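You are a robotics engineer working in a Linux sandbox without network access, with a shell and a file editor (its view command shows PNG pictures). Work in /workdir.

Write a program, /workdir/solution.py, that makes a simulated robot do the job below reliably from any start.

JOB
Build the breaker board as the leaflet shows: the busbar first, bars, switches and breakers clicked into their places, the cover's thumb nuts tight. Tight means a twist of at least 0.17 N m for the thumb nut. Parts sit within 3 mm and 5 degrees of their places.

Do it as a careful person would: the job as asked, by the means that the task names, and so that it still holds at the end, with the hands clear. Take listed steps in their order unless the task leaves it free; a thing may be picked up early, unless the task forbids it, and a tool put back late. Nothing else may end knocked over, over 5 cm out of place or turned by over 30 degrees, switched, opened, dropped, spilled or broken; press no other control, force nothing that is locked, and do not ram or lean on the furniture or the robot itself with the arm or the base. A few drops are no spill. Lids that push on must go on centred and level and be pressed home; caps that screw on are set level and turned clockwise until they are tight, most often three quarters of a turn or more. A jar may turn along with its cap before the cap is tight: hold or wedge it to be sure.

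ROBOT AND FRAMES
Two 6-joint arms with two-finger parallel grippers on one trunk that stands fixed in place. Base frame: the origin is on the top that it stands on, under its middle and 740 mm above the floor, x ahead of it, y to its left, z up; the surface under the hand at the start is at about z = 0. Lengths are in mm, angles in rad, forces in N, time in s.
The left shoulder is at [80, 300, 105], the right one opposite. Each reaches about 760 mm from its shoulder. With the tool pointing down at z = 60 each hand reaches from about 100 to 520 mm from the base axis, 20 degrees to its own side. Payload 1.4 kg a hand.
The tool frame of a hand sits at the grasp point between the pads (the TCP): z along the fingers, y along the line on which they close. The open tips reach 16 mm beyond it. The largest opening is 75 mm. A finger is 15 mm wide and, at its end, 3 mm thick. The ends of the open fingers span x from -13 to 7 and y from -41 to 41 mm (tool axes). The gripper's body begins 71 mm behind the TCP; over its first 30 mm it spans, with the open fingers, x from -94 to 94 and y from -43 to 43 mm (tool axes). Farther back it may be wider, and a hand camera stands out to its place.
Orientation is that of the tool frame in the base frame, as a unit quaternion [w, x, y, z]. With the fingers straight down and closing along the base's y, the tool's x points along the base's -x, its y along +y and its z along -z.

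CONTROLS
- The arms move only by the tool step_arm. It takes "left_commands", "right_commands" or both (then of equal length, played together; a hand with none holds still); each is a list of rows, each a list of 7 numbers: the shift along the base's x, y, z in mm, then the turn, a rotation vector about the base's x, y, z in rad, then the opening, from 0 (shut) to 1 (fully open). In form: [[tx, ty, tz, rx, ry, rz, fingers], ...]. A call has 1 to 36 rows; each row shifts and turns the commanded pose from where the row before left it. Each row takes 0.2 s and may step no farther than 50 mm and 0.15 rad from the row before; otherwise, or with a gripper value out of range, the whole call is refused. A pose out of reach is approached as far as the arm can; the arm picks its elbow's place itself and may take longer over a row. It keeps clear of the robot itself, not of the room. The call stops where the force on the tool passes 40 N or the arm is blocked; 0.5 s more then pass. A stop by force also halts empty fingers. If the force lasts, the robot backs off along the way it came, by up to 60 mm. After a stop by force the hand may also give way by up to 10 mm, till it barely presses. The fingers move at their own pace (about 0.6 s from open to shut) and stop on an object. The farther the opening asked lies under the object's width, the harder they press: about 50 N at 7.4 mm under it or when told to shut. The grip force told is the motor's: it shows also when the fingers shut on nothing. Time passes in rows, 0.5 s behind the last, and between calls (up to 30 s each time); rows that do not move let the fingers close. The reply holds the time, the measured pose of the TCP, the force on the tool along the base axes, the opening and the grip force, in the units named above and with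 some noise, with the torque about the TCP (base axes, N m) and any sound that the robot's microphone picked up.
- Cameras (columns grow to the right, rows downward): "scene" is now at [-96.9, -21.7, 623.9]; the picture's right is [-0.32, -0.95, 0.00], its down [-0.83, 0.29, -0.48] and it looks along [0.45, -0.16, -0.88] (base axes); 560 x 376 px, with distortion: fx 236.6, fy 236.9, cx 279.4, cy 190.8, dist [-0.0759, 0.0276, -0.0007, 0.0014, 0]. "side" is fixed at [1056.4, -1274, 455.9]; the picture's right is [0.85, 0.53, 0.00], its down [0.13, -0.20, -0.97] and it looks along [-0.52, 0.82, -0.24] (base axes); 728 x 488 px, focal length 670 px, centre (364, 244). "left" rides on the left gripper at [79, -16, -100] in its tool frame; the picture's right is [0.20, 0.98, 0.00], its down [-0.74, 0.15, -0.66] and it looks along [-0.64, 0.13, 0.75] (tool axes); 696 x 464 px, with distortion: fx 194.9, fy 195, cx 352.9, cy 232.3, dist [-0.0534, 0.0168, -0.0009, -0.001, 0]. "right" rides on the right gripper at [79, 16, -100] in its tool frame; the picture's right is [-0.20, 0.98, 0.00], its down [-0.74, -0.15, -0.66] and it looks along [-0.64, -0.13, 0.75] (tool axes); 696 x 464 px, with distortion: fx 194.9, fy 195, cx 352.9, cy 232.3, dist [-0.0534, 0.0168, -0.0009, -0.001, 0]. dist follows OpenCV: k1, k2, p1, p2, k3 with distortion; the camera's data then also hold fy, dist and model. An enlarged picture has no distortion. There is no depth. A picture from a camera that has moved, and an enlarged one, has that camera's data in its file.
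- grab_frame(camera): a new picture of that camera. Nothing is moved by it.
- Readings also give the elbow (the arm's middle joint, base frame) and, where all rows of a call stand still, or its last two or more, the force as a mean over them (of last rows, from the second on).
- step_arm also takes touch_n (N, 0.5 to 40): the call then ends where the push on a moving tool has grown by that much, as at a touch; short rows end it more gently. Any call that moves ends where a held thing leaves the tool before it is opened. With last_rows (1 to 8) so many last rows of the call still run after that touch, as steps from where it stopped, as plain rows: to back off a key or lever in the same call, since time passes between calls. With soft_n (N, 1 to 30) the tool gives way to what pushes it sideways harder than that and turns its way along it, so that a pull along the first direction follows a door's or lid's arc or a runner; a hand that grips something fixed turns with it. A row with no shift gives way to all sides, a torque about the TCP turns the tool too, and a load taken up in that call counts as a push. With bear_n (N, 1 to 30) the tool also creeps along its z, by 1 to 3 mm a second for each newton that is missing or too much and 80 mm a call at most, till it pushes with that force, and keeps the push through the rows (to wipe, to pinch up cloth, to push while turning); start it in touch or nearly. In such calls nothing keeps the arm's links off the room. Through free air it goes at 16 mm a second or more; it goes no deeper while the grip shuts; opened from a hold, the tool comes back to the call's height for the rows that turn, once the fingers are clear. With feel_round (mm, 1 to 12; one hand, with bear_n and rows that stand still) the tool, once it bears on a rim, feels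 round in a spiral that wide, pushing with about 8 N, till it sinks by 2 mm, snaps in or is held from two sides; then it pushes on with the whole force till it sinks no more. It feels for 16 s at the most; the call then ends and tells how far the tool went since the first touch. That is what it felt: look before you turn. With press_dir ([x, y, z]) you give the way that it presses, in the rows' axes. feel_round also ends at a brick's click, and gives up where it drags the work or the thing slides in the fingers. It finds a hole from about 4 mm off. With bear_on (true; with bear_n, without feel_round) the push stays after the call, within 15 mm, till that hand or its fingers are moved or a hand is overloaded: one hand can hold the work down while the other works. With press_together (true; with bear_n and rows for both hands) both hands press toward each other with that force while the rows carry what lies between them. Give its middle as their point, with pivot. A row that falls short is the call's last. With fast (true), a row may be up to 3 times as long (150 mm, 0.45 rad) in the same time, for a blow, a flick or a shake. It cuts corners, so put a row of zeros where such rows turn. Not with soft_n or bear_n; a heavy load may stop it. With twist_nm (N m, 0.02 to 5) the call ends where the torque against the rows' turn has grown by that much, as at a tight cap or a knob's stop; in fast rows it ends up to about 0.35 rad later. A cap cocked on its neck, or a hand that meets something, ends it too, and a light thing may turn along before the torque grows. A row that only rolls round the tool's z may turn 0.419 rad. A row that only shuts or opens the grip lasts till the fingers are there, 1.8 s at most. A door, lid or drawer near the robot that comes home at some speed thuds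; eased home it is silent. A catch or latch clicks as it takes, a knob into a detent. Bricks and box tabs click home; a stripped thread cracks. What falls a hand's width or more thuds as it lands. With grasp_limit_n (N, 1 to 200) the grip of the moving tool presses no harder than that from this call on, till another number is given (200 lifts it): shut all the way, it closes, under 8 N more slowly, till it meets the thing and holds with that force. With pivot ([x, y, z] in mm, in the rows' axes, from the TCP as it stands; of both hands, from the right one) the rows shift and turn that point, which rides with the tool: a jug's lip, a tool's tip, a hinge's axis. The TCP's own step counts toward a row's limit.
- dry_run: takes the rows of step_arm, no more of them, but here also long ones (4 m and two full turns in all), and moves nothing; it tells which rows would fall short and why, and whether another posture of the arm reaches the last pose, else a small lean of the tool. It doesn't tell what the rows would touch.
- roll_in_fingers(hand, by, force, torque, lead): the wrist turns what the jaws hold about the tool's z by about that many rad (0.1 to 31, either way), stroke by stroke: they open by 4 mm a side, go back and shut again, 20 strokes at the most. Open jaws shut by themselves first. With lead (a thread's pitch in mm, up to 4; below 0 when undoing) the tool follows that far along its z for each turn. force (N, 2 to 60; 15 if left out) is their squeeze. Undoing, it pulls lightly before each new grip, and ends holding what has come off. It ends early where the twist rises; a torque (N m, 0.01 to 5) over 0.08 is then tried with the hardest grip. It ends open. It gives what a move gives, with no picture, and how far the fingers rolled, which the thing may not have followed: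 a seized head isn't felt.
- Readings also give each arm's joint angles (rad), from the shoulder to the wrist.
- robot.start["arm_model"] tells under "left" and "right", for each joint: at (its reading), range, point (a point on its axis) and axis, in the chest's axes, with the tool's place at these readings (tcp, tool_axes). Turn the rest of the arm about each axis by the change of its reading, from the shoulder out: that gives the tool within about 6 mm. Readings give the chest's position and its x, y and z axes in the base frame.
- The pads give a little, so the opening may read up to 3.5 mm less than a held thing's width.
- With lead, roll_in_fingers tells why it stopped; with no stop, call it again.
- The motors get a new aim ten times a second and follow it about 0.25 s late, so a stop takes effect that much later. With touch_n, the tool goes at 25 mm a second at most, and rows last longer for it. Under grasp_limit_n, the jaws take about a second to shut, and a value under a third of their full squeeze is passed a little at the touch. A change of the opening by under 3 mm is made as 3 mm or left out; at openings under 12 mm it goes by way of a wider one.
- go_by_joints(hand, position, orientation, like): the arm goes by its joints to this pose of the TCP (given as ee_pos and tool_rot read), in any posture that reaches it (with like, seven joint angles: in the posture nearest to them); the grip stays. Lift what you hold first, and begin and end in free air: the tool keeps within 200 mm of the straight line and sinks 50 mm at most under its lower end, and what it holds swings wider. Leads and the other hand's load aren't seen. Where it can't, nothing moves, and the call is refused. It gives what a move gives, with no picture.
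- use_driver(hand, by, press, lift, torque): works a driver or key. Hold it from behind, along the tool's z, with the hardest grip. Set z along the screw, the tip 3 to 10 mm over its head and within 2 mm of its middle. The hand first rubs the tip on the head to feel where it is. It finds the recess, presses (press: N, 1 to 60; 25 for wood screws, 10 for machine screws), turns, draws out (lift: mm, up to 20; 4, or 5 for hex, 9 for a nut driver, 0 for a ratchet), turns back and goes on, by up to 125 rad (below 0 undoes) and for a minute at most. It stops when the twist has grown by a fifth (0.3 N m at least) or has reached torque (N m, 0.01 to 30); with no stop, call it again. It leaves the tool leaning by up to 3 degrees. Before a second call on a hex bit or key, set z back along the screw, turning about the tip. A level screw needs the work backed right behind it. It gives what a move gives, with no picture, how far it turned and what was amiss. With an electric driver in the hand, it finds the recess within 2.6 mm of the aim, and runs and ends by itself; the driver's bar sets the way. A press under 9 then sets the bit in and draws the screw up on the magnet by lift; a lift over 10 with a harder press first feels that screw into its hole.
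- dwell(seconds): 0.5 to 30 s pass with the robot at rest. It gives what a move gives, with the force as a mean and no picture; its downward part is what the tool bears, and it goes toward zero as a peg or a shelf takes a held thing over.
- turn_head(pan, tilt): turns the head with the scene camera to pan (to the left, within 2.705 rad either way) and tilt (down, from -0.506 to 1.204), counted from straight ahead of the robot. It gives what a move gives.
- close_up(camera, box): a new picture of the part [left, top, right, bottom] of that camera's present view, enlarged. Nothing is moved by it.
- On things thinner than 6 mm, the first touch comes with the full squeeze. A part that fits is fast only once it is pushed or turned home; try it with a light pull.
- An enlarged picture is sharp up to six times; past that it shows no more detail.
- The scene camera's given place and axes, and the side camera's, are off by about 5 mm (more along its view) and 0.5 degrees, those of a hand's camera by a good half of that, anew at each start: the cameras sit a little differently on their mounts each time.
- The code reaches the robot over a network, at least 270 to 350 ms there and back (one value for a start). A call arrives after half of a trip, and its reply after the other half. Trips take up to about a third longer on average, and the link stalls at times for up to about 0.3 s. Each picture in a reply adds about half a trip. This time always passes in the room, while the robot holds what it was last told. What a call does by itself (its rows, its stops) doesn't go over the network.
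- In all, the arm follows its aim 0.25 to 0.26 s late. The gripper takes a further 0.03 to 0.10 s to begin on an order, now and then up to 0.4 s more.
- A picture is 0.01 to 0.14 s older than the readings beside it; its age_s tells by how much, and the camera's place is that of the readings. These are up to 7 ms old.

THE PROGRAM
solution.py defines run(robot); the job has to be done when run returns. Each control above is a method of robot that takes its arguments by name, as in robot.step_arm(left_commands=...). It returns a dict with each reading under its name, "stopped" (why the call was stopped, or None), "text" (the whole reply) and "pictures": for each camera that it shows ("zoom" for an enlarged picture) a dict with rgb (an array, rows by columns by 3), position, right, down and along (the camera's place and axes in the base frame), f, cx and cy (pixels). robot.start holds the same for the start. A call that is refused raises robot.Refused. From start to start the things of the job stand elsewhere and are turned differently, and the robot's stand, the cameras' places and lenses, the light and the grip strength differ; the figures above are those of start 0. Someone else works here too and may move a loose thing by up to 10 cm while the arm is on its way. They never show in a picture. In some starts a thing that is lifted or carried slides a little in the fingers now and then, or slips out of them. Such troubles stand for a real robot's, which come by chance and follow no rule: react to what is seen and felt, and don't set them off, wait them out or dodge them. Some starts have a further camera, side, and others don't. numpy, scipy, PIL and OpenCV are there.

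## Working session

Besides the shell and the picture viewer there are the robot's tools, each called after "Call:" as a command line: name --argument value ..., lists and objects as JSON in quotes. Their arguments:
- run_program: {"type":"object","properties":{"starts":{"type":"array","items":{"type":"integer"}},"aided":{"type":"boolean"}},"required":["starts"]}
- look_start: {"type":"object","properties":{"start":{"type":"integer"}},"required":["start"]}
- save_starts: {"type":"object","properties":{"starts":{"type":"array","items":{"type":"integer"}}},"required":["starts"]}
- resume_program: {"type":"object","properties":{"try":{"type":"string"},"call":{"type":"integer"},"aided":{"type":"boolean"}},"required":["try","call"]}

Start 0 reads:
t: 0.0
left_ee_pos: [398.2, 293.3, 114.3]
left_tool_rot: [-0.005, -0.004, 1.0, -0.006]
left_wrist_force: [-0.5, 0.0, 0.7]
left_torque: [-0.02, -0.01, -0.02]
left_width: 75.0
left_finger_force: 0.1
left_joint angles: [0.01, 0.44, 0.0, 1.33, 1.382, 1.559, 0.019]
left_elbow: [193.2, 299.2, 344.2]
right_ee_pos: [398.1, -293.8, 121.7]
right_tool_rot: [-0.01, 0.004, 1.0, 0.007]
right_wrist_force: [-0.4, -0.3, -0.2]
right_torque: [0.02, 0.04, 0.0]
right_width: 75.0
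right_finger_force: 0.1
right_joint angles: [0.009, 0.452, 0.0, 1.286, 1.424, 1.557, 0.017]
right_elbow: [194.9, -299.2, 343.0]
chest position: [0.1, 0.1, 105.1]
chest axes: [[1.0, 0.0, 0.0], [0.0, 1.0, 0.0], [0.0, 0.0, 1.0]]
head pan, tilt: [-0.33, 1.072]
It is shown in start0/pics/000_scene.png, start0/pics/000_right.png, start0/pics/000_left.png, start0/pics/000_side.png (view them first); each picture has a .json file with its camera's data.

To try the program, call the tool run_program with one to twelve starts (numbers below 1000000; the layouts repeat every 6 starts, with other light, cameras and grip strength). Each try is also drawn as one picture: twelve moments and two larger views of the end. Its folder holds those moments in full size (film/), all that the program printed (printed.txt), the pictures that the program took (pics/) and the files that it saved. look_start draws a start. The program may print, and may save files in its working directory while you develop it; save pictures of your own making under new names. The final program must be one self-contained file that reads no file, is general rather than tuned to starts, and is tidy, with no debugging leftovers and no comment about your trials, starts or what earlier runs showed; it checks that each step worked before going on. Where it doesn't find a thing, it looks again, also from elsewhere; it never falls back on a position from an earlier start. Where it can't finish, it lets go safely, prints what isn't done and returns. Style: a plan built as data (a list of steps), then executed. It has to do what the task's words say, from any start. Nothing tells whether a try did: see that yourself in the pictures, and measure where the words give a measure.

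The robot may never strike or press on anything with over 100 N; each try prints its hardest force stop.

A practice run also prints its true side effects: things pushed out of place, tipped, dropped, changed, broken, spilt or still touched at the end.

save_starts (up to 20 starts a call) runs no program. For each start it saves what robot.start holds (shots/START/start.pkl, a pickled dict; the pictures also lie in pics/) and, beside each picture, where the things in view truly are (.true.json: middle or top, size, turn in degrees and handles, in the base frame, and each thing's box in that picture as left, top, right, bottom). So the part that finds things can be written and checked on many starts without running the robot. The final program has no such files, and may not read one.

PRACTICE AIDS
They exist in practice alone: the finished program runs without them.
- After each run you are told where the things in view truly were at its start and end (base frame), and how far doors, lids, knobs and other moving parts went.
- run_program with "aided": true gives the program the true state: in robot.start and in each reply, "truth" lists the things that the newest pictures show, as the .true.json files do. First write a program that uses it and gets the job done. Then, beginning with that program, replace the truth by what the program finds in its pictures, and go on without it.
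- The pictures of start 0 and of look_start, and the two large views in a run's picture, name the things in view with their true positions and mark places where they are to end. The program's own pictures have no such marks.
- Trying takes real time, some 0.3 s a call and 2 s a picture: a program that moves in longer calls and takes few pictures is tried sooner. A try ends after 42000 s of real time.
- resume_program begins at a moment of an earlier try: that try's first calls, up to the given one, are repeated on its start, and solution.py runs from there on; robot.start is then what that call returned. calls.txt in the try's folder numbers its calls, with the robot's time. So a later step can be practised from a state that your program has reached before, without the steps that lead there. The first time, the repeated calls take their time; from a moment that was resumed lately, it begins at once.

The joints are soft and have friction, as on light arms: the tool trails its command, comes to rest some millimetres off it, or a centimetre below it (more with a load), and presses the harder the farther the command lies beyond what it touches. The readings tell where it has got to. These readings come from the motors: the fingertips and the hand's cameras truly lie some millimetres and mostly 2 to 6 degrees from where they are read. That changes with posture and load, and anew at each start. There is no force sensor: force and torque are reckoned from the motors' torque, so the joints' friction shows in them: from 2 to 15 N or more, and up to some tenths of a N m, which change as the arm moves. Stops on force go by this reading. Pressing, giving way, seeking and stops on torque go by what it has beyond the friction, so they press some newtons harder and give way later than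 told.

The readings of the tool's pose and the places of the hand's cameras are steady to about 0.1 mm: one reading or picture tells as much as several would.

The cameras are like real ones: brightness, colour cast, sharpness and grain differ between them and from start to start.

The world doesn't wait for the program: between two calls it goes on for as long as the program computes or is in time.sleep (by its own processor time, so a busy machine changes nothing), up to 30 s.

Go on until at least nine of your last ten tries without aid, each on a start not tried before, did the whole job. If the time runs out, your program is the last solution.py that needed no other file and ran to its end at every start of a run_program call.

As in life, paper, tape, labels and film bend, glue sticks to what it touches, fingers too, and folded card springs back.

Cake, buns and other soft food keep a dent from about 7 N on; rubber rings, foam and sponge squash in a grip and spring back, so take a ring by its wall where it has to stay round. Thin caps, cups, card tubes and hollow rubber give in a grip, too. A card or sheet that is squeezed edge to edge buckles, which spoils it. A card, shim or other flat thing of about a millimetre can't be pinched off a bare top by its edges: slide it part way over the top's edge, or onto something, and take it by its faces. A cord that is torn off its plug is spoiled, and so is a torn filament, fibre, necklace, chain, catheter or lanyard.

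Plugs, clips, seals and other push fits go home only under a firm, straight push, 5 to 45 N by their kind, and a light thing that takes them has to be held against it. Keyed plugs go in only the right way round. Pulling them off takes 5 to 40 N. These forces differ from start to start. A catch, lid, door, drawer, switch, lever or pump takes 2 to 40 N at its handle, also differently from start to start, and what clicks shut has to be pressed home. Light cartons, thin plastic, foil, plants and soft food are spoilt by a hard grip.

```bash
cd /workdir; ls -laR . | head -50; cat start0/pics/*.json; nproc; free -g; python3 -c "import cv2, numpy, scipy; print(cv2.__version__, numpy.__version__, scipy.__version__)"
```

```text
.:
total 16
drwxr-xr-x  4 agent agent 4096 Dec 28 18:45 .
drwxr-xr-x 22 root  root  4096 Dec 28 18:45 ..
drwxr-xr-x  2 agent agent 4096 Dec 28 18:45 pics
drwxr-xr-x  3 agent agent 4096 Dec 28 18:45 start0

./pics:
total 8
drwxr-xr-x 2 agent agent 4096 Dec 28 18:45 .
drwxr-xr-x 4 agent agent 4096 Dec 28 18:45 ..

./start0:
total 12
drwxr-xr-x 3 agent agent 4096 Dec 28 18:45 .
drwxr-xr-x 4 agent agent 4096 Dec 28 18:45 ..
drwxr-xr-x 2 agent agent 4096 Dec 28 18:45 pics

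./start0/pics:
total 1568
drwxr-xr-x 2 agent agent   4096 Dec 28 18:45 .
drwxr-xr-x 3 agent agent   4096 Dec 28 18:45 ..
-rw-r--r-- 1 agent agent    275 Jan  1  1970 000_left.json
-rw-r--r-- 1 agent agent 413827 Jan  1  1970 000_left.png
-rw-r--r-- 1 agent agent    275 Jan  1  1970 000_right.json
-rw-r--r-- 1 agent agent 394429 Jan  1  1970 000_right.png
-rw-r--r-- 1 agent agent    274 Jan  1  1970 000_scene.json
-rw-r--r-- 1 agent agent 302253 Jan  1  1970 000_scene.png
-rw-r--r-- 1 agent agent    192 Jan  1  1970 000_side.json
-rw-r--r-- 1 agent agent 460064 Jan  1  1970 000_side.png
{"position": [320.7, 277.8, 215.1], "right": [-0.2108, 0.9775, -0.0088], "down": [0.7443, 0.1663, 0.6469], "along": [0.6339, 0.1298, -0.7625], "f": 194.9, "cx": 352.9, "cy": 232.3, "fy": 195.0, "dist": [-0.0534, 0.0168, -0.0009, -0.001, 0], "model": "radial", "age_s": 0.021}{"position": [320.8, -277.7, 223.5], "right": [0.2133, 0.977, 0.0104], "down": [0.7495, -0.1705, 0.6397], "along": [0.6267, -0.1286, -0.7685], "f": 194.9, "cx": 352.9, "cy": 232.3, "fy": 195.0, "dist": [-0.0534, 0.0168, -0.0009, -0.001, 0], "model": "radial", "age_s": 0.046}{"position": [-96.9, -21.7, 623.9], "right": [-0.3247, -0.9458, 0.0], "down": [-0.8305, 0.2851, -0.4786], "along": [0.4526, -0.1554, -0.878], "f": 236.6, "cx": 279.4, "cy": 190.8, "fy": 236.9, "dist": [-0.0759, 0.0276, -0.0007, 0.0014, 0], "model": "radial", "age_s": 0.048}{"position": [1056.4, -1274.0, 455.9], "right": [0.8459, 0.5334, 0.0], "down": [0.128, -0.203, -0.9708], "along": [-0.5178, 0.8212, -0.24], "f": 670.4, "cx": 364.0, "cy": 244.0, "age_s": 0.03}2
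               total        used        free      shared  buff/cache   available
Mem:               3           0           3           0           0           3
Swap:              0           0           0
4.12.0 2.3.5 1.16.1
```

View /workdir/start0/pics/000_scene.png

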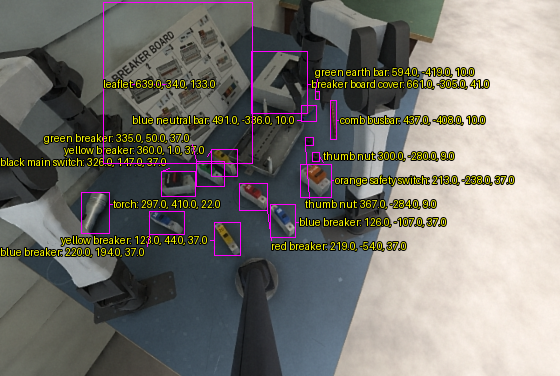

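View /workdir/start0/pics/000_right.png

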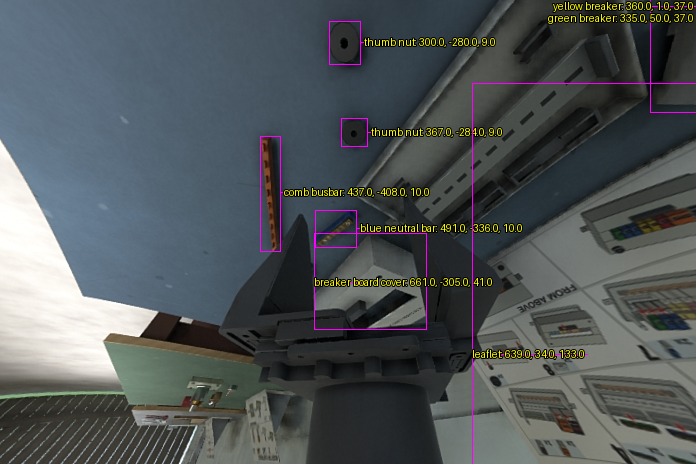

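View /workdir/start0/pics/000_left.png

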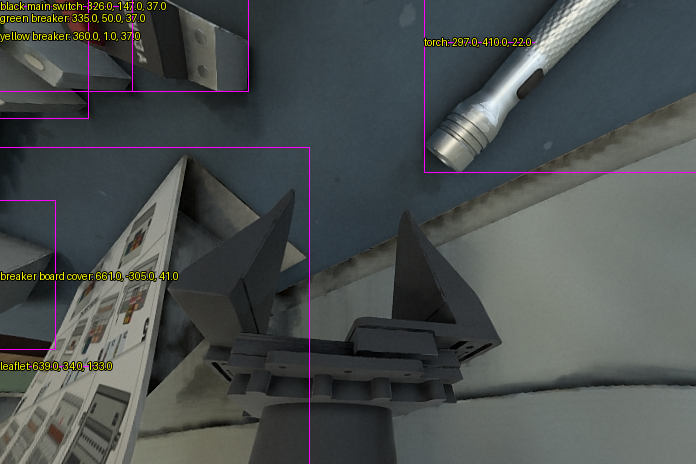

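View /workdir/start0/pics/000_side.png

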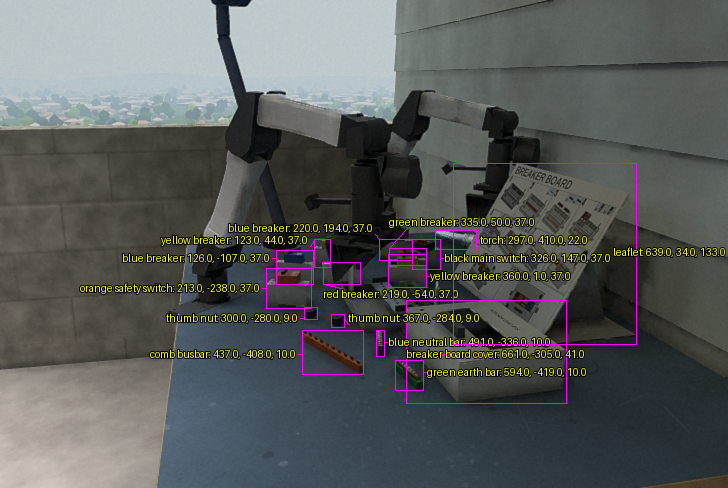

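Call:
save_starts --starts '[0,1,2,3,4,5,6,7,8,9,10,11,12,13,14,15,16,17]'

```text
shots/0: start.pkl, pics/000_scene.true.json, pics/000_right.true.json, pics/000_left.true.json, pics/000_side.true.json
shots/1: start.pkl, pics/000_scene.true.json, pics/000_right.true.json, pics/000_left.true.json, pics/000_side.true.json
shots/2: start.pkl, pics/000_scene.true.json, pics/000_right.true.json, pics/000_left.true.json, pics/000_side.true.json
shots/3: start.pkl, pics/000_scene.true.json, pics/000_right.true.json, pics/000_left.true.json, pics/000_side.true.json
shots/4: start.pkl, pics/000_scene.true.json, pics/000_right.true.json, pics/000_left.true.json, pics/000_side.true.json
shots/5: start.pkl, pics/000_scene.true.json, pics/000_right.true.json, pics/000_left.true.json, pics/000_side.true.json
shots/6: start.pkl, pics/000_scene.true.json, pics/000_right.true.json, pics/000_left.true.json, pics/000_side.true.json
shots/7: start.pkl, pics/000_scene.true.json, pics/000_right.true.json, pics/000_left.true.json, pics/000_side.true.json
shots/8: start.pkl, pics/000_scene.true.json, pics/000_right.true.json, pics/000_left.true.json, pics/000_side.true.json
shots/9: start.pkl, pics/000_scene.true.json, pics/000_right.true.json, pics/000_left.true.json, pics/000_side.true.json
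shots/10: start.pkl, pics/000_scene.true.json, pics/000_right.true.json, pics/000_left.true.json, pics/000_side.true.json
shots/11: start.pkl, pics/000_scene.true.json, pics/000_right.true.json, pics/000_left.true.json, pics/000_side.true.json
shots/12: start.pkl, pics/000_scene.true.json, pics/000_right.true.json, pics/000_left.true.json, pics/000_side.true.json
shots/13: start.pkl, pics/000_scene.true.json, pics/000_right.true.json, pics/000_left.true.json, pics/000_side.true.json
shots/14: start.pkl, pics/000_scene.true.json, pics/000_right.true.json, pics/000_left.true.json, pics/000_side.true.json
shots/15: start.pkl, pics/000_scene.true.json, pics/000_right.true.json, pics/000_left.true.json, pics/000_side.true.json
shots/16: start.pkl, pics/000_scene.true.json, pics/000_right.true.json, pics/000_left.true.json, pics/000_side.true.json
shots/17: start.pkl, pics/000_scene.true.json, pics/000_right.true.json, pics/000_left.true.json, pics/000_side.true.json
```

Call:
look_start --start 1

```text
t: 0.0
left_ee_pos: [388.6, 220.3, 123.9]
left_tool_rot: [-0.005, 0.003, 1.0, -0.006]
left_wrist_force: [0.6, -0.7, 0.0]
left_torque: [0.0, 0.01, 0.0]
left_width: 75.0
left_finger_force: 0.1
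left_joint angles: [0.204, 0.436, 0.0, 1.297, 1.415, 1.557, 0.199]
left_elbow: [188.9, 272.8, 343.9]
right_ee_pos: [398.5, -294.3, 123.1]
right_tool_rot: [-0.006, 0.004, 1.0, 0.006]
right_wrist_force: [-0.2, 0.0, 0.9]
right_torque: [0.02, -0.03, 0.04]
right_width: 75.0
right_finger_force: 0.1
right_joint angles: [0.009, 0.447, 0.0, 1.286, 1.421, 1.559, 0.016]
right_elbow: [194.0, -299.1, 342.9]
chest position: [-0.0, 0.1, 105.0]
chest axes: [[1.0, 0.0, 0.0], [0.0, 1.0, 0.0], [0.0, 0.0, 1.0]]
head pan, tilt: [-0.44, 1.089]
pictures: runs/002_start1/pics/000_scene.png, runs/002_start1/pics/000_right.png, runs/002_start1/pics/000_left.png, runs/002_start1/pics/000_side.png
```

```bash
cd /workdir; cat shots/0/pics/000_scene.true.json; echo; ls shots/0/pics; python3 -c "
import pickle
s=pickle.load(open('shots/0/start.pkl','rb'))
for k,v in s.items():
    if k=='pictures':
        for c,p in v.items(): print(c,{a:(b if a!='rgb' else b.shape) for a,b in p.items()})
    else: print(k,repr(v))
"
```

```text
{"time_s": 0.0, "things": [{"name": "comb busbar", "centre": [437.0, -408.0, 10.0], "size": [176.0, 7.0, 20.0], "yaw": -21.0, "tilt": 0, "foot_top_z": [0.0, 20.0], "box": [330, 100, 336, 139]}, {"name": "breaker board cover", "centre": [661.0, -305.0, 41.0], "size": [240.0, 170.0, 82.0], "yaw": -43.0, "tilt": 0, "foot_top_z": [0.0, 82.0], "box": [251, 51, 307, 113]}, {"name": "blue neutral bar", "centre": [491.0, -336.0, 10.0], "size": [76.0, 12.0, 19.0], "yaw": -57.0, "tilt": 0, "foot_top_z": [0.0, 19.0], "box": [301, 105, 316, 121]}, {"name": "green earth bar", "centre": [594.0, -419.0, 10.0], "size": [76.0, 12.0, 19.0], "yaw": -34.0, "tilt": 0, "foot_top_z": [0.0, 19.0], "box": [315, 91, 319, 99]}, {"name": "black main switch", "centre": [326.0, 147.0, 37.0], "size": [35.0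, 84.0, 75.0], "yaw": -11.0, "tilt": 0, "foot_top_z": [0.0, 75.0], "box": [161, 171, 195, 196]}, {"name": "orange safety switch", "centre": [213.0, -238.0, 37.0], "size": [35.0, 84.0, 75.0], "yaw": -66.0, "tilt": 0, "foot_top_z": [0.0, 75.0], "box": [300, 164, 331, 197]}, {"name": "red breaker", "centre": [219.0, -54.0, 37.0], "size": [17.0, 84.0, 75.0], "yaw": -54.0, "tilt": 0, "foot_top_z": [0.0, 75.0], "box": [239, 183, 267, 210]}, {"name": "yellow breaker", "centre": [360.0, 1.0, 37.0], "size": [17.0, 84.0, 75.0], "yaw": -58.0, "tilt": 0, "foot_top_z": [0.0, 75.0], "box": [211, 149, 237, 176]}, {"name": "yellow breaker", "centre": [123.0, 44.0, 37.0], "size": [17.0, 84.0, 75.0], "yaw": -71.0, "tilt": 0, "foot_top_z": [0.0, 75.0], "box": [214, 222, 240, 255]}, {"name": "blue breaker", "centre": [126.0, -107.0, 37.0], "size": [17.0, 84.0, 75.0], "yaw": -72.0, "tilt": 0, "foot_top_z": [0.0, 75.0], "box": [270, 204, 295, 237]}, {"name": "blue breaker", "centre": [220.0, 194.0, 37.0], "size": [17.0, 84.0, 75.0], "yaw": -43.0, "tilt": 0, "foot_top_z": [0.0, 75.0], "box": [149, 211, 184, 234]}, {"name": "green breaker", "centre": [335.0, 50.0, 37.0], "size": [17.0, 84.0, 75.0], "yaw": -49.0, "tilt": 0, "foot_top_z": [0.0, 75.0], "box": [196, 161, 224, 186]}, {"name": "thumb nut", "centre": [300.0, -280.0, 9.0], "size": [25.0, 25.0, 18.0], "yaw": -62.0, "tilt": 0, "foot_top_z": [0.0, 18.0], "box": [312, 152, 319, 161]}, {"name": "thumb nut", "centre": [367.0, -284.0, 9.0], "size": [25.0, 25.0, 18.0], "yaw": -48.0, "tilt": 0, "foot_top_z": [0.0, 18.0], "box": [305, 137, 313, 145]}, {"name": "torch", "centre": [297.0, 410.0, 22.0], "size": [167.0, 44.0, 44.0], "yaw": -25.0, "tilt": 0, "foot_top_z": [0.0, 44.0], "handles": [[276.0, 419.0, 18.0]], "box": [81, 192, 109, 233]}, {"name":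 "leaflet", "centre": [639.0, 34.0, 133.0], "size": [420.0, 193.0, 265.0], "yaw": -44.0, "tilt": 0, "foot_top_z": [0.0, 265.0], "box": [103, 2, 252, 163]}]}
000_left.json
000_left.png
000_left.true.json
000_right.json
000_right.png
000_right.true.json
000_scene.json
000_scene.png
000_scene.true.json
000_side.json
000_side.png
000_side.true.json
stopped None
text 't: 0.0\nleft_ee_pos: [398.2, 293.3, 114.3]\nleft_tool_rot: [-0.005, -0.004, 1.0, -0.006]\nleft_wrist_force: [-0.5, 0.0, 0.7]\nleft_torque: [-0.02, -0.01, -0.02]\nleft_width: 75.0\nleft_finger_force: 0.1\nleft_joint angles: [0.01, 0.44, 0.0, 1.33, 1.382, 1.559, 0.019]\nleft_elbow: [193.2, 299.2, 344.2]\nright_ee_pos: [398.1, -293.8, 121.7]\nright_tool_rot: [-0.01, 0.004, 1.0, 0.007]\nright_wrist_force: [-0.4, -0.3, -0.2]\nright_torque: [0.02, 0.04, 0.0]\nright_width: 75.0\nright_finger_force: 0.1\nright_joint angles: [0.009, 0.452, 0.0, 1.286, 1.424, 1.557, 0.017]\nright_elbow: [194.9, -299.2, 343.0]\nchest position: [0.1, 0.1, 105.1]\nchest axes: [[1.0, 0.0, 0.0], [0.0, 1.0, 0.0], [0.0, 0.0, 1.0]]\nhead pan, tilt: [-0.33, 1.072]'
t 0.0
left_ee_pos [398.2, 293.3, 114.3]
left_tool_rot [-0.005, -0.004, 1.0, -0.006]
left_wrist_force [-0.5, 0.0, 0.7]
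left_torque [-0.02, -0.01, -0.02]
left_width 75.0
left_finger_force 0.1
left_joint angles [0.01, 0.44, 0.0, 1.33, 1.382, 1.559, 0.019]
left_elbow [193.2, 299.2, 344.2]
right_ee_pos [398.1, -293.8, 121.7]
right_tool_rot [-0.01, 0.004, 1.0, 0.007]
right_wrist_force [-0.4, -0.3, -0.2]
right_torque [0.02, 0.04, 0.0]
right_width 75.0
right_finger_force 0.1
right_joint angles [0.009, 0.452, 0.0, 1.286, 1.424, 1.557, 0.017]
right_elbow [194.9, -299.2, 343.0]
chest position [0.1, 0.1, 105.1]
chest axes [[1.0, 0.0, 0.0], [0.0, 1.0, 0.0], [0.0, 0.0, 1.0]]
head pan, tilt [-0.33, 1.072]
scene {'position': array([-96.9, -21.7, 623.9]), 'right': array([-0.3247, -0.9458,  0.    ]), 'down': array([-0.8305,  0.2851, -0.4786]), 'along': array([ 0.4526, -0.1554, -0.878 ]), 'f': 236.6, 'cx': 279.4, 'cy': 190.8, 'fy': 236.9, 'dist': array([-0.0759,  0.0276, -0.0007,  0.0014,  0.    ]), 'model': 'radial', 'age_s': 0.048, 'rgb': (376, 560, 3)}
right {'position': array([ 320.8, -277.7,  223.5]), 'right': array([0.2133, 0.977 , 0.0104]), 'down': array([ 0.7495, -0.1705,  0.6397]), 'along': array([ 0.6267, -0.1286, -0.7685]), 'f': 194.9, 'cx': 352.9, 'cy': 232.3, 'fy': 195.0, 'dist': array([-0.0534,  0.0168, -0.0009, -0.001 ,  0.    ]), 'model': 'radial', 'age_s': 0.046, 'rgb': (464, 696, 3)}
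left {'position': array([320.7, 277.8, 215.1]), 'right': array([-0.2108,  0.9775, -0.0088]), 'down': array([0.7443, 0.1663, 0.6469]), 'along': array([ 0.6339,  0.1298, -0.7625]), 'f': 194.9, 'cx': 352.9, 'cy': 232.3, 'fy': 195.0, 'dist': array([-0.0534,  0.0168, -0.0009, -0.001 ,  0.    ]), 'model': 'radial', 'age_s': 0.021, 'rgb': (464, 696, 3)}
side {'position': array([ 1056.4, -1274. ,   455.9]), 'right': array([0.8459, 0.5334, 0.    ]), 'down': array([ 0.128 , -0.203 , -0.9708]), 'along': array([-0.5178,  0.8212, -0.24  ]), 'f': 670.4, 'cx': 364.0, 'cy': 244.0, 'age_s': 0.03, 'rgb': (488, 728, 3)}
arm_model {'left': {'at': [0.01065, 0.44052, 0.0, 1.32942, 1.38195, 1.55875, 0.01972], 'range': [[-2.58309, 3.01942], [-1.53589, 2.05949], [0.0, 0.0], [0.03491, 3.05433], [-1.53589, 1.53589], [0.03491, 3.10669], [-2.05949, 2.05949]], 'point': [[60.0, 300.0, -40.9], [80.0, 299.8, 0.0], [80.0, 299.8, 0.0], [192.6, 298.6, 238.8], [444.6, 295.9, 249.2], [483.3, 295.5, 174.8], [443.5, 295.5, 139.9]], 'axis': [[0.0, 0.0, -1.0], [0.0106, 0.9999, 0.0], [0.0, 0.0, 0.0], [0.0106, 0.9999, 0.0], [0.0106, 0.9999, 0.0], [0.9999, -0.0106, -0.0104], [0.0105, 0.0119, 0.9999]], 'slides': [False, False, False, False, False, False, False], 'tcp': [398.1, 293.5, 9.4], 'tool_axes': [[-0.9999, -0.0091, 0.0106], [-0.0092, 0.9999, -0.0118], [-0.0105, -0.0119, -0.9999]]}, 'right': {'at': [0.00855, 0.45117, 0.0, 1.28613, 1.42349, 1.55631, 0.01798], 'range': [[-2.58309, 3.01942], [-1.53589, 2.05949], [0.0, 0.0], [0.03491, 3.05433], [-1.53589, 1.53589], [0.03491, 3.10669], [-2.05949, 2.05949]], 'point': [[60.0, -300.0, -40.9], [80.0, -299.8, 0.0], [80.0, -299.8, 0.0], [195.1, -298.8, 237.6], [446.7, -296.7, 256.1], [484.7, -296.4, 181.4], [444.6, -296.2, 146.9]], 'axis': [[0.0, 0.0, 1.0], [-0.0086, 1.0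, 0.0], [0.0, 0.0, 0.0], [-0.0086, 1.0, 0.0], [-0.0086, 1.0, 0.0], [-0.9998, -0.0086, 0.0193], [-0.0194, 0.0143, -0.9997]], 'slides': [False, False, False, False, False, False, False], 'tcp': [398.0, -293.9, 16.8], 'tool_axes': [[-0.9998, 0.0094, 0.0195], [0.0097, 0.9999, 0.0141], [-0.0194, 0.0143, -0.9997]]}}
```

View /workdir/runs/002_start1/pics/000_scene.png

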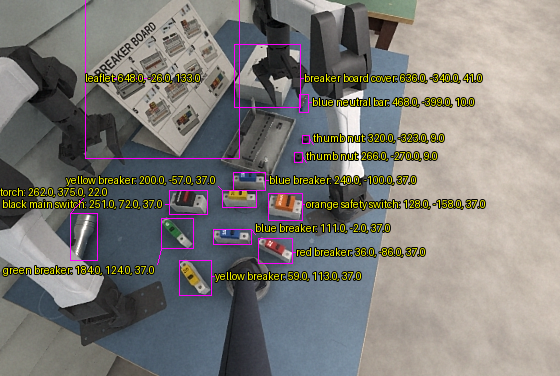

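```bash
cd /workdir; cat > dump.py <<'E'
import json,glob,sys,pickle
for s in map(int,sys.argv[1:]):
    th={}
    for f in glob.glob(f'shots/{s}/pics/*.true.json'):
        for t in json.load(open(f))['things']:
            th[(t['name'],tuple(t['centre']))]=t
    st=pickle.load(open(f'shots/{s}/start.pkl','rb'))
    print('--',s,st['left_ee_pos'],st['right_ee_pos'],st['head pan, tilt'],list(st['pictures']))
    for k in sorted(th): 
        t=th[k]; print('  ',t['name'],t['centre'],t['size'],t['yaw'],{a:b for a,b in t.items() if a not in('name','centre','size','yaw','box','tilt','foot_top_z')})
E
python3 dump.py 0 1 2 3 4 5 6 12
python3 -c "
from PIL import Image
im=Image.new('RGB',(560*3,376*2))
for s in range(6):
    im.paste(Image.open(f'shots/{s}/pics/000_scene.png'),(560*(s%3),376*(s//3)))
im.save('pics/m.png')
im=Image.new('RGB',(560*3,376*2))
for s in range(6):
    im.paste(Image.open(f'shots/{s+6}/pics/000_scene.png'),(560*(s%3),376*(s//3)))
im.save('pics/m2.png')
"
```

```text
-- 0 [398.2, 293.3, 114.3] [398.1, -293.8, 121.7] [-0.33, 1.072] ['scene', 'right', 'left', 'side']
   black main switch [326.0, 147.0, 37.0] [35.0, 84.0, 75.0] -11.0 {}
   blue breaker [126.0, -107.0, 37.0] [17.0, 84.0, 75.0] -72.0 {}
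   blue breaker [220.0, 194.0, 37.0] [17.0, 84.0, 75.0] -43.0 {}
   blue neutral bar [491.0, -336.0, 10.0] [76.0, 12.0, 19.0] -57.0 {}
   breaker board cover [661.0, -305.0, 41.0] [240.0, 170.0, 82.0] -43.0 {}
   comb busbar [437.0, -408.0, 10.0] [176.0, 7.0, 20.0] -21.0 {}
   green breaker [335.0, 50.0, 37.0] [17.0, 84.0, 75.0] -49.0 {}
   green earth bar [594.0, -419.0, 10.0] [76.0, 12.0, 19.0] -34.0 {}
   leaflet [639.0, 34.0, 133.0] [420.0, 193.0, 265.0] -44.0 {}
   orange safety switch [213.0, -238.0, 37.0] [35.0, 84.0, 75.0] -66.0 {}
   red breaker [219.0, -54.0, 37.0] [17.0, 84.0, 75.0] -54.0 {}
   thumb nut [300.0, -280.0, 9.0] [25.0, 25.0, 18.0] -62.0 {}
   thumb nut [367.0, -284.0, 9.0] [25.0, 25.0, 18.0] -48.0 {}
   torch [297.0, 410.0, 22.0] [167.0, 44.0, 44.0] -25.0 {'handles': [[276.0, 419.0, 18.0]]}
   yellow breaker [123.0, 44.0, 37.0] [17.0, 84.0, 75.0] -71.0 {}
   yellow breaker [360.0, 1.0, 37.0] [17.0, 84.0, 75.0] -58.0 {}
-- 1 [388.6, 220.3, 123.9] [398.5, -294.3, 123.1] [-0.44, 1.089] ['scene', 'right', 'left', 'side']
   black main switch [251.0, 72.0, 37.0] [35.0, 84.0, 75.0] -30.0 {}
   blue breaker [111.0, -2.0, 37.0] [17.0, 84.0, 75.0] -29.0 {}
   blue breaker [240.0, -100.0, 37.0] [17.0, 84.0, 75.0] -28.0 {}
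   blue neutral bar [468.0, -399.0, 10.0] [76.0, 12.0, 19.0] -45.0 {}
   breaker board cover [636.0, -340.0, 41.0] [240.0, 170.0, 82.0] -42.0 {}
   comb busbar [339.0, -476.0, 10.0] [176.0, 7.0, 20.0] -59.0 {}
   green breaker [184.0, 124.0, 37.0] [17.0, 84.0, 75.0] -67.0 {}
   green earth bar [534.0, -513.0, 10.0] [76.0, 12.0, 19.0] -39.0 {}
   leaflet [648.0, -26.0, 133.0] [420.0, 193.0, 265.0] -46.0 {}
   orange safety switch [128.0, -158.0, 37.0] [35.0, 84.0, 75.0] -37.0 {}
   red breaker [36.0, -86.0, 37.0] [17.0, 84.0, 75.0] -53.0 {}
   thumb nut [266.0, -270.0, 9.0] [25.0, 25.0, 18.0] -37.0 {}
   thumb nut [320.0, -323.0, 9.0] [25.0, 25.0, 18.0] -39.0 {}
   torch [262.0, 375.0, 22.0] [167.0, 44.0, 44.0] -25.0 {'handles': [[240.0, 384.0, 18.0]]}
   yellow breaker [59.0, 113.0, 37.0] [17.0, 84.0, 75.0] -73.0 {}
   yellow breaker [200.0, -57.0, 37.0] [17.0, 84.0, 75.0] -27.0 {}
-- 2 [398.3, 293.6, 112.2] [397.9, -293.0, 120.8] [-0.105, 1.0] ['scene', 'right', 'left', 'side']
   black main switch [261.0, 43.0, 37.0] [35.0, 84.0, 75.0] -41.0 {}
   blue breaker [153.0, -20.0, 37.0] [17.0, 84.0, 75.0] -31.0 {}
   blue breaker [278.0, 195.0, 37.0] [17.0, 84.0, 75.0] -63.0 {}
   blue neutral bar [430.0, -337.0, 10.0] [76.0, 12.0, 19.0] -37.0 {}
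   breaker board cover [665.0, -325.0, 41.0] [240.0, 170.0, 82.0] -51.0 {}
   comb busbar [376.0, -443.0, 10.0] [176.0, 7.0, 20.0] -40.0 {}
   green breaker [354.0, 105.0, 37.0] [17.0, 84.0, 75.0] -45.0 {}
   green earth bar [556.0, -447.0, 10.0] [76.0, 12.0, 19.0] -52.0 {}
   leaflet [638.0, 48.0, 133.0] [420.0, 193.0, 265.0] -46.0 {}
   orange safety switch [213.0, -216.0, 37.0] [35.0, 84.0, 75.0] -62.0 {}
   red breaker [110.0, 21.0, 37.0] [17.0, 84.0, 75.0] -65.0 {}
   thumb nut [288.0, -248.0, 9.0] [25.0, 25.0, 18.0] -64.0 {}
   thumb nut [353.0, -311.0, 9.0] [25.0, 25.0, 18.0] -60.0 {}
   torch [297.0, 410.0, 22.0] [167.0, 44.0, 44.0] -25.0 {'handles': [[276.0, 419.0, 18.0]]}
   yellow breaker [58.0, 90.0, 37.0] [17.0, 84.0, 75.0] -66.0 {}
   yellow breaker [375.0, 37.0, 37.0] [17.0, 84.0, 75.0] -46.0 {}
-- 3 [397.5, 293.0, 105.7] [398.5, -293.7, 122.5] [-0.229, 1.002] ['scene', 'right', 'left', 'side']
   black main switch [353.0, 155.0, 37.0] [35.0, 84.0, 75.0] -73.0 {}
   blue breaker [120.0, 130.0, 37.0] [17.0, 84.0, 75.0] -67.0 {}
   blue breaker [240.0, 24.0, 37.0] [17.0, 84.0, 75.0] -28.0 {}
   blue neutral bar [506.0, -327.0, 10.0] [76.0, 12.0, 19.0] -72.0 {}
   breaker board cover [700.0, -302.0, 41.0] [240.0, 170.0, 82.0] -52.0 {}
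   comb busbar [418.0, -408.0, 10.0] [176.0, 7.0, 20.0] -59.0 {}
   green breaker [202.0, 101.0, 37.0] [17.0, 84.0, 75.0] -59.0 {}
   green earth bar [575.0, -491.0, 10.0] [76.0, 12.0, 19.0] -14.0 {}
   leaflet [656.0, 61.0, 133.0] [420.0, 193.0, 265.0] -46.0 {}
   orange safety switch [176.0, -94.0, 37.0] [35.0, 84.0, 75.0] -67.0 {}
   red breaker [133.0, 23.0, 37.0] [17.0, 84.0, 75.0] -64.0 {}
   thumb nut [259.0, -195.0, 9.0] [25.0, 25.0, 18.0] -23.0 {}
   thumb nut [280.0, -247.0, 9.0] [25.0, 25.0, 18.0] -27.0 {}
   torch [297.0, 410.0, 22.0] [167.0, 44.0, 44.0] -25.0 {'handles': [[276.0, 419.0, 18.0]]}
   yellow breaker [84.0, -78.0, 37.0] [17.0, 84.0, 75.0] -41.0 {}
   yellow breaker [402.0, 74.0, 37.0] [17.0, 84.0, 75.0] -40.0 {}
-- 4 [396.8, 293.8, 112.9] [398.4, -294.1, 121.6] [-0.147, 1.042] ['scene', 'right', 'left', 'side']
   black main switch [302.0, 95.0, 37.0] [35.0, 84.0, 75.0] -63.0 {}
   blue breaker [97.0, -111.0, 37.0] [17.0, 84.0, 75.0] -46.0 {}
   blue breaker [166.0, -4.0, 37.0] [17.0, 84.0, 75.0] -43.0 {}
   blue neutral bar [496.0, -322.0, 10.0] [76.0, 12.0, 19.0] -52.0 {}
   breaker board cover [675.0, -326.0, 41.0] [240.0, 170.0, 82.0] -45.0 {}
   comb busbar [410.0, -455.0, 10.0] [176.0, 7.0, 20.0] -76.0 {}
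   green breaker [213.0, 140.0, 37.0] [17.0, 84.0, 75.0] -41.0 {}
   green earth bar [567.0, -396.0, 10.0] [76.0, 12.0, 19.0] -73.0 {}
   leaflet [700.0, -44.0, 133.0] [420.0, 193.0, 265.0] -47.0 {}
   orange safety switch [176.0, -131.0, 37.0] [35.0, 84.0, 75.0] -34.0 {}
   red breaker [117.0, 18.0, 37.0] [17.0, 84.0, 75.0] -65.0 {}
   thumb nut [275.0, -78.0, 9.0] [25.0, 25.0, 18.0] -57.0 {}
   thumb nut [297.0, -233.0, 9.0] [25.0, 25.0, 18.0] -47.0 {}
   torch [297.0, 410.0, 22.0] [167.0, 44.0, 44.0] -25.0 {'handles': [[276.0, 419.0, 18.0]]}
   yellow breaker [67.0, 110.0, 37.0] [17.0, 84.0, 75.0] -11.0 {}
   yellow breaker [347.0, 23.0, 37.0] [17.0, 84.0, 75.0] -73.0 {}
-- 5 [397.0, 293.5, 116.3] [398.0, -293.4, 123.8] [-0.337, 1.117] ['scene', 'right', 'left', 'side']
   black main switch [388.0, 103.0, 37.0] [35.0, 84.0, 75.0] -14.0 {}
   blue breaker [135.0, 103.0, 37.0] [17.0, 84.0, 75.0] -60.0 {}
   blue breaker [189.0, -6.0, 37.0] [17.0, 84.0, 75.0] -47.0 {}
   blue neutral bar [502.0, -354.0, 10.0] [76.0, 12.0, 19.0] -45.0 {}
   breaker board cover [673.0, -363.0, 41.0] [240.0, 170.0, 82.0] -47.0 {}
   comb busbar [472.0, -414.0, 10.0] [176.0, 7.0, 20.0] -22.0 {}
   green breaker [243.0, 146.0, 37.0] [17.0, 84.0, 75.0] -74.0 {}
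   green earth bar [596.0, -449.0, 10.0] [76.0, 12.0, 19.0] -49.0 {}
   leaflet [739.0, -100.0, 133.0] [420.0, 193.0, 265.0] -49.0 {}
   orange safety switch [193.0, -221.0, 37.0] [35.0, 84.0, 75.0] -75.0 {}
   red breaker [133.0, 12.0, 37.0] [17.0, 84.0, 75.0] -58.0 {}
   thumb nut [302.0, -237.0, 9.0] [25.0, 25.0, 18.0] -45.0 {}
   thumb nut [323.0, -296.0, 9.0] [25.0, 25.0, 18.0] -54.0 {}
   torch [297.0, 410.0, 22.0] [167.0, 44.0, 44.0] -25.0 {'handles': [[276.0, 419.0, 18.0]]}
   yellow breaker [49.0, 95.0, 37.0] [17.0, 84.0, 75.0] -30.0 {}
   yellow breaker [257.0, -43.0, 37.0] [17.0, 84.0, 75.0] -45.0 {}
-- 6 [398.3, 293.4, 114.4] [397.9, -293.7, 121.7] [-0.077, 0.935] ['scene', 'right', 'left', 'side']
   black main switch [326.0, 147.0, 37.0] [35.0, 84.0, 75.0] -11.0 {}
   blue breaker [126.0, -107.0, 37.0] [17.0, 84.0, 75.0] -72.0 {}
   blue breaker [220.0, 194.0, 37.0] [17.0, 84.0, 75.0] -43.0 {}
   blue neutral bar [491.0, -336.0, 10.0] [76.0, 12.0, 19.0] -57.0 {}
   breaker board cover [661.0, -305.0, 41.0] [240.0, 170.0, 82.0] -43.0 {}
   comb busbar [437.0, -408.0, 10.0] [176.0, 7.0, 20.0] -21.0 {}
   green breaker [335.0, 50.0, 37.0] [17.0, 84.0, 75.0] -49.0 {}
   green earth bar [594.0, -419.0, 10.0] [76.0, 12.0, 19.0] -34.0 {}
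   leaflet [639.0, 34.0, 133.0] [420.0, 193.0, 265.0] -44.0 {}
   orange safety switch [213.0, -238.0, 37.0] [35.0, 84.0, 75.0] -66.0 {}
   red breaker [219.0, -54.0, 37.0] [17.0, 84.0, 75.0] -54.0 {}
   thumb nut [300.0, -280.0, 9.0] [25.0, 25.0, 18.0] -62.0 {}
   thumb nut [367.0, -284.0, 9.0] [25.0, 25.0, 18.0] -48.0 {}
   torch [297.0, 410.0, 22.0] [167.0, 44.0, 44.0] -25.0 {'handles': [[276.0, 419.0, 18.0]]}
   yellow breaker [123.0, 44.0, 37.0] [17.0, 84.0, 75.0] -71.0 {}
   yellow breaker [360.0, 1.0, 37.0] [17.0, 84.0, 75.0] -58.0 {}
-- 12 [398.4, 293.4, 114.4] [397.9, -293.8, 121.6] [-0.019, 1.019] ['scene', 'right', 'left', 'side']
   black main switch [326.0, 147.0, 37.0] [35.0, 84.0, 75.0] -11.0 {}
   blue breaker [126.0, -107.0, 37.0] [17.0, 84.0, 75.0] -72.0 {}
   blue breaker [220.0, 194.0, 37.0] [17.0, 84.0, 75.0] -43.0 {}
   blue neutral bar [491.0, -336.0, 10.0] [76.0, 12.0, 19.0] -57.0 {}
   breaker board cover [661.0, -305.0, 41.0] [240.0, 170.0, 82.0] -43.0 {}
   comb busbar [437.0, -408.0, 10.0] [176.0, 7.0, 20.0] -21.0 {}
   green breaker [335.0, 50.0, 37.0] [17.0, 84.0, 75.0] -49.0 {}
   green earth bar [594.0, -419.0, 10.0] [76.0, 12.0, 19.0] -34.0 {}
   leaflet [639.0, 34.0, 133.0] [420.0, 193.0, 265.0] -44.0 {}
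   orange safety switch [213.0, -238.0, 37.0] [35.0, 84.0, 75.0] -66.0 {}
   red breaker [219.0, -54.0, 37.0] [17.0, 84.0, 75.0] -54.0 {}
   thumb nut [300.0, -280.0, 9.0] [25.0, 25.0, 18.0] -62.0 {}
   thumb nut [367.0, -284.0, 9.0] [25.0, 25.0, 18.0] -48.0 {}
   torch [297.0, 410.0, 22.0] [167.0, 44.0, 44.0] -25.0 {'handles': [[276.0, 419.0, 18.0]]}
   yellow breaker [123.0, 44.0, 37.0] [17.0, 84.0, 75.0] -71.0 {}
   yellow breaker [360.0, 1.0, 37.0] [17.0, 84.0, 75.0] -58.0 {}
```

View /workdir/pics/m.png

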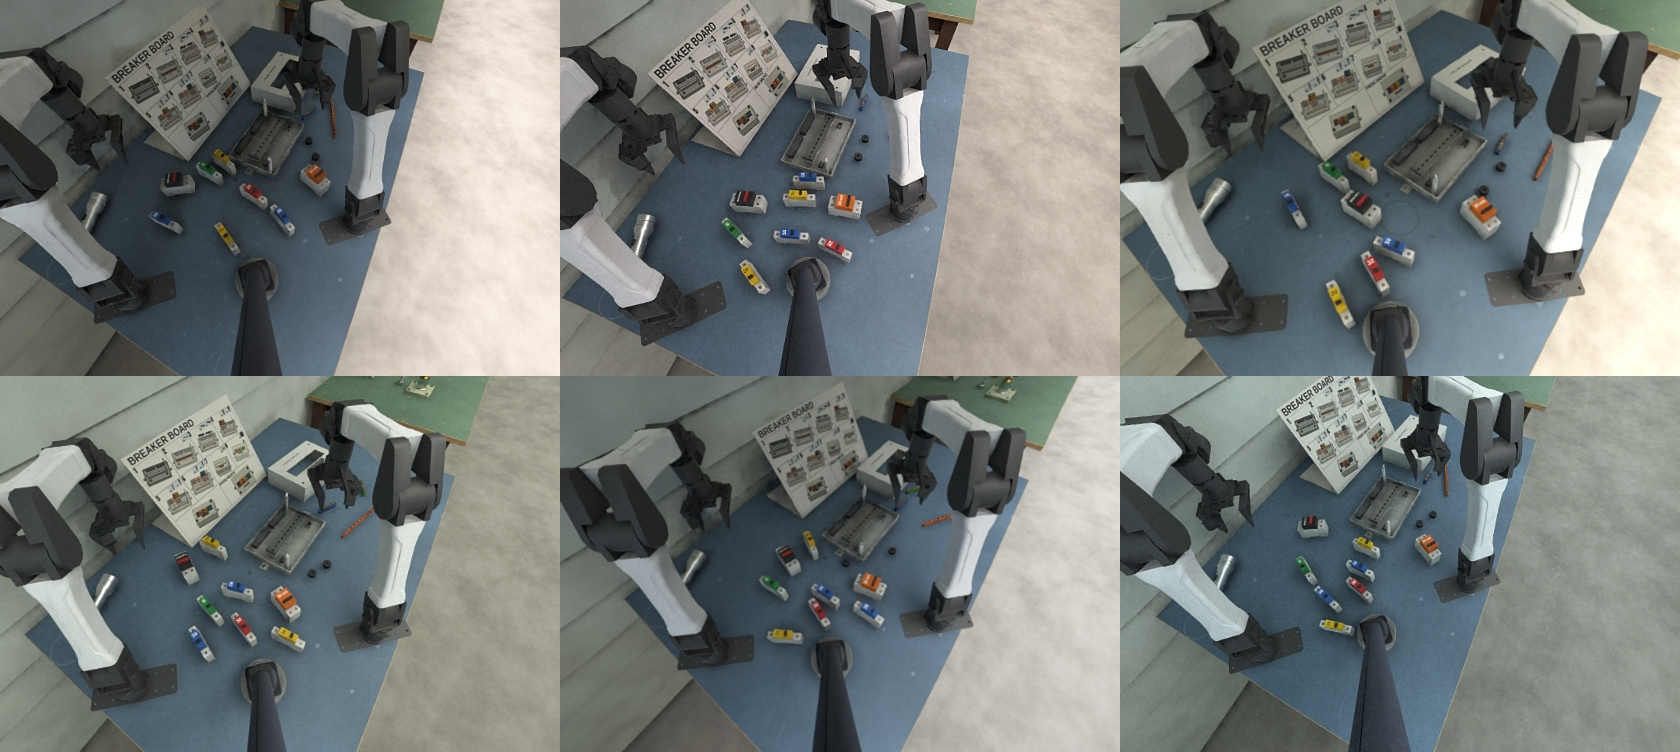

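View /workdir/pics/m2.png

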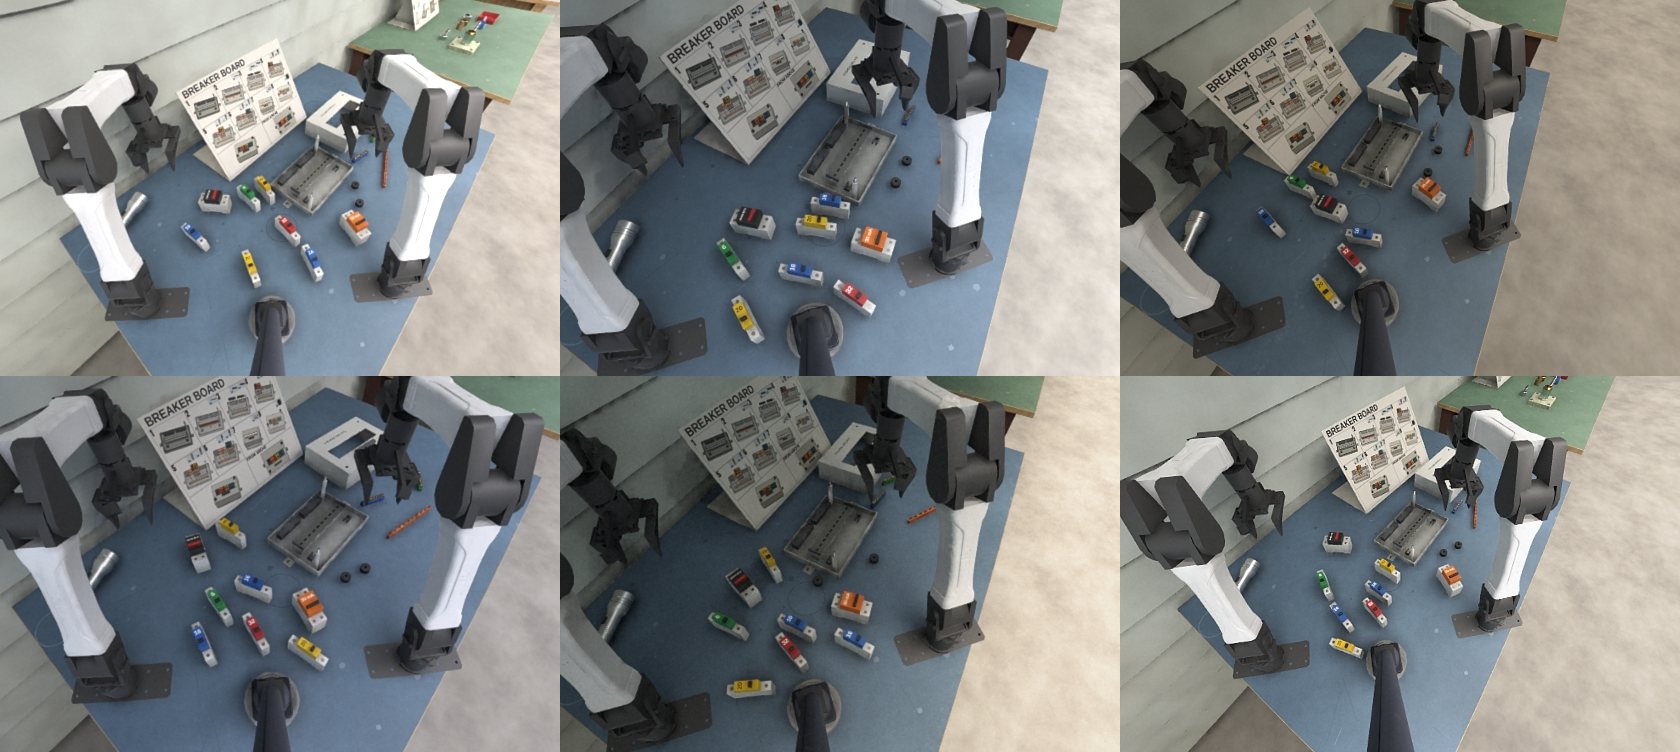

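```bash
cd /workdir; cat > solution.py <<'E'
import numpy as np, cv2
def proj(c,P):
    d=np.asarray(P,float)-c['position']
    x,y,z=d@c['right'],d@c['down'],d@c['along']
    x/=z;y/=z
    k=c.get('dist',[0]*5); r2=x*x+y*y; s=1+k[0]*r2+k[1]*r2*r2
    return np.array([c['f']*x*s+c['cx'],c['f']*y*s+c['cy']])
def run(robot):
    c=robot.start['pictures']['scene']
    print([ (t['name'],t['centre'],t['yaw']) for t in robot.start['truth']] if isinstance(robot.start['truth'],list) else robot.start['truth'])
    L=[t for t in robot.start['truth'] if t['name']=='leaflet'][0]
    u=proj(c,L['centre'])
    r=robot.close_up(camera='scene',box=[int(u[0]-85),max(0,int(u[1]-80)),int(u[0]+85),int(u[1]+80)])
    print(r['text']); print({k:(v if k!='rgb' else v.shape) for k,v in r['pictures']['zoom'].items()})
    r=robot.close_up(camera='scene',box=[int(u[0]-45),int(u[1]-10),int(u[0]+45),int(u[1]+70)])
    print({k:(v if k!='rgb' else v.shape) for k,v in r['pictures']['zoom'].items()})
    u=proj(c,[430,-170,0])
    r=robot.close_up(camera='scene',box=[int(u[0]-65),int(u[1]-55),int(u[0]+65),int(u[1]+55)])
    print({k:(v if k!='rgb' else v.shape) for k,v in r['pictures']['zoom'].items()})
E
```

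```text
(no output)
```

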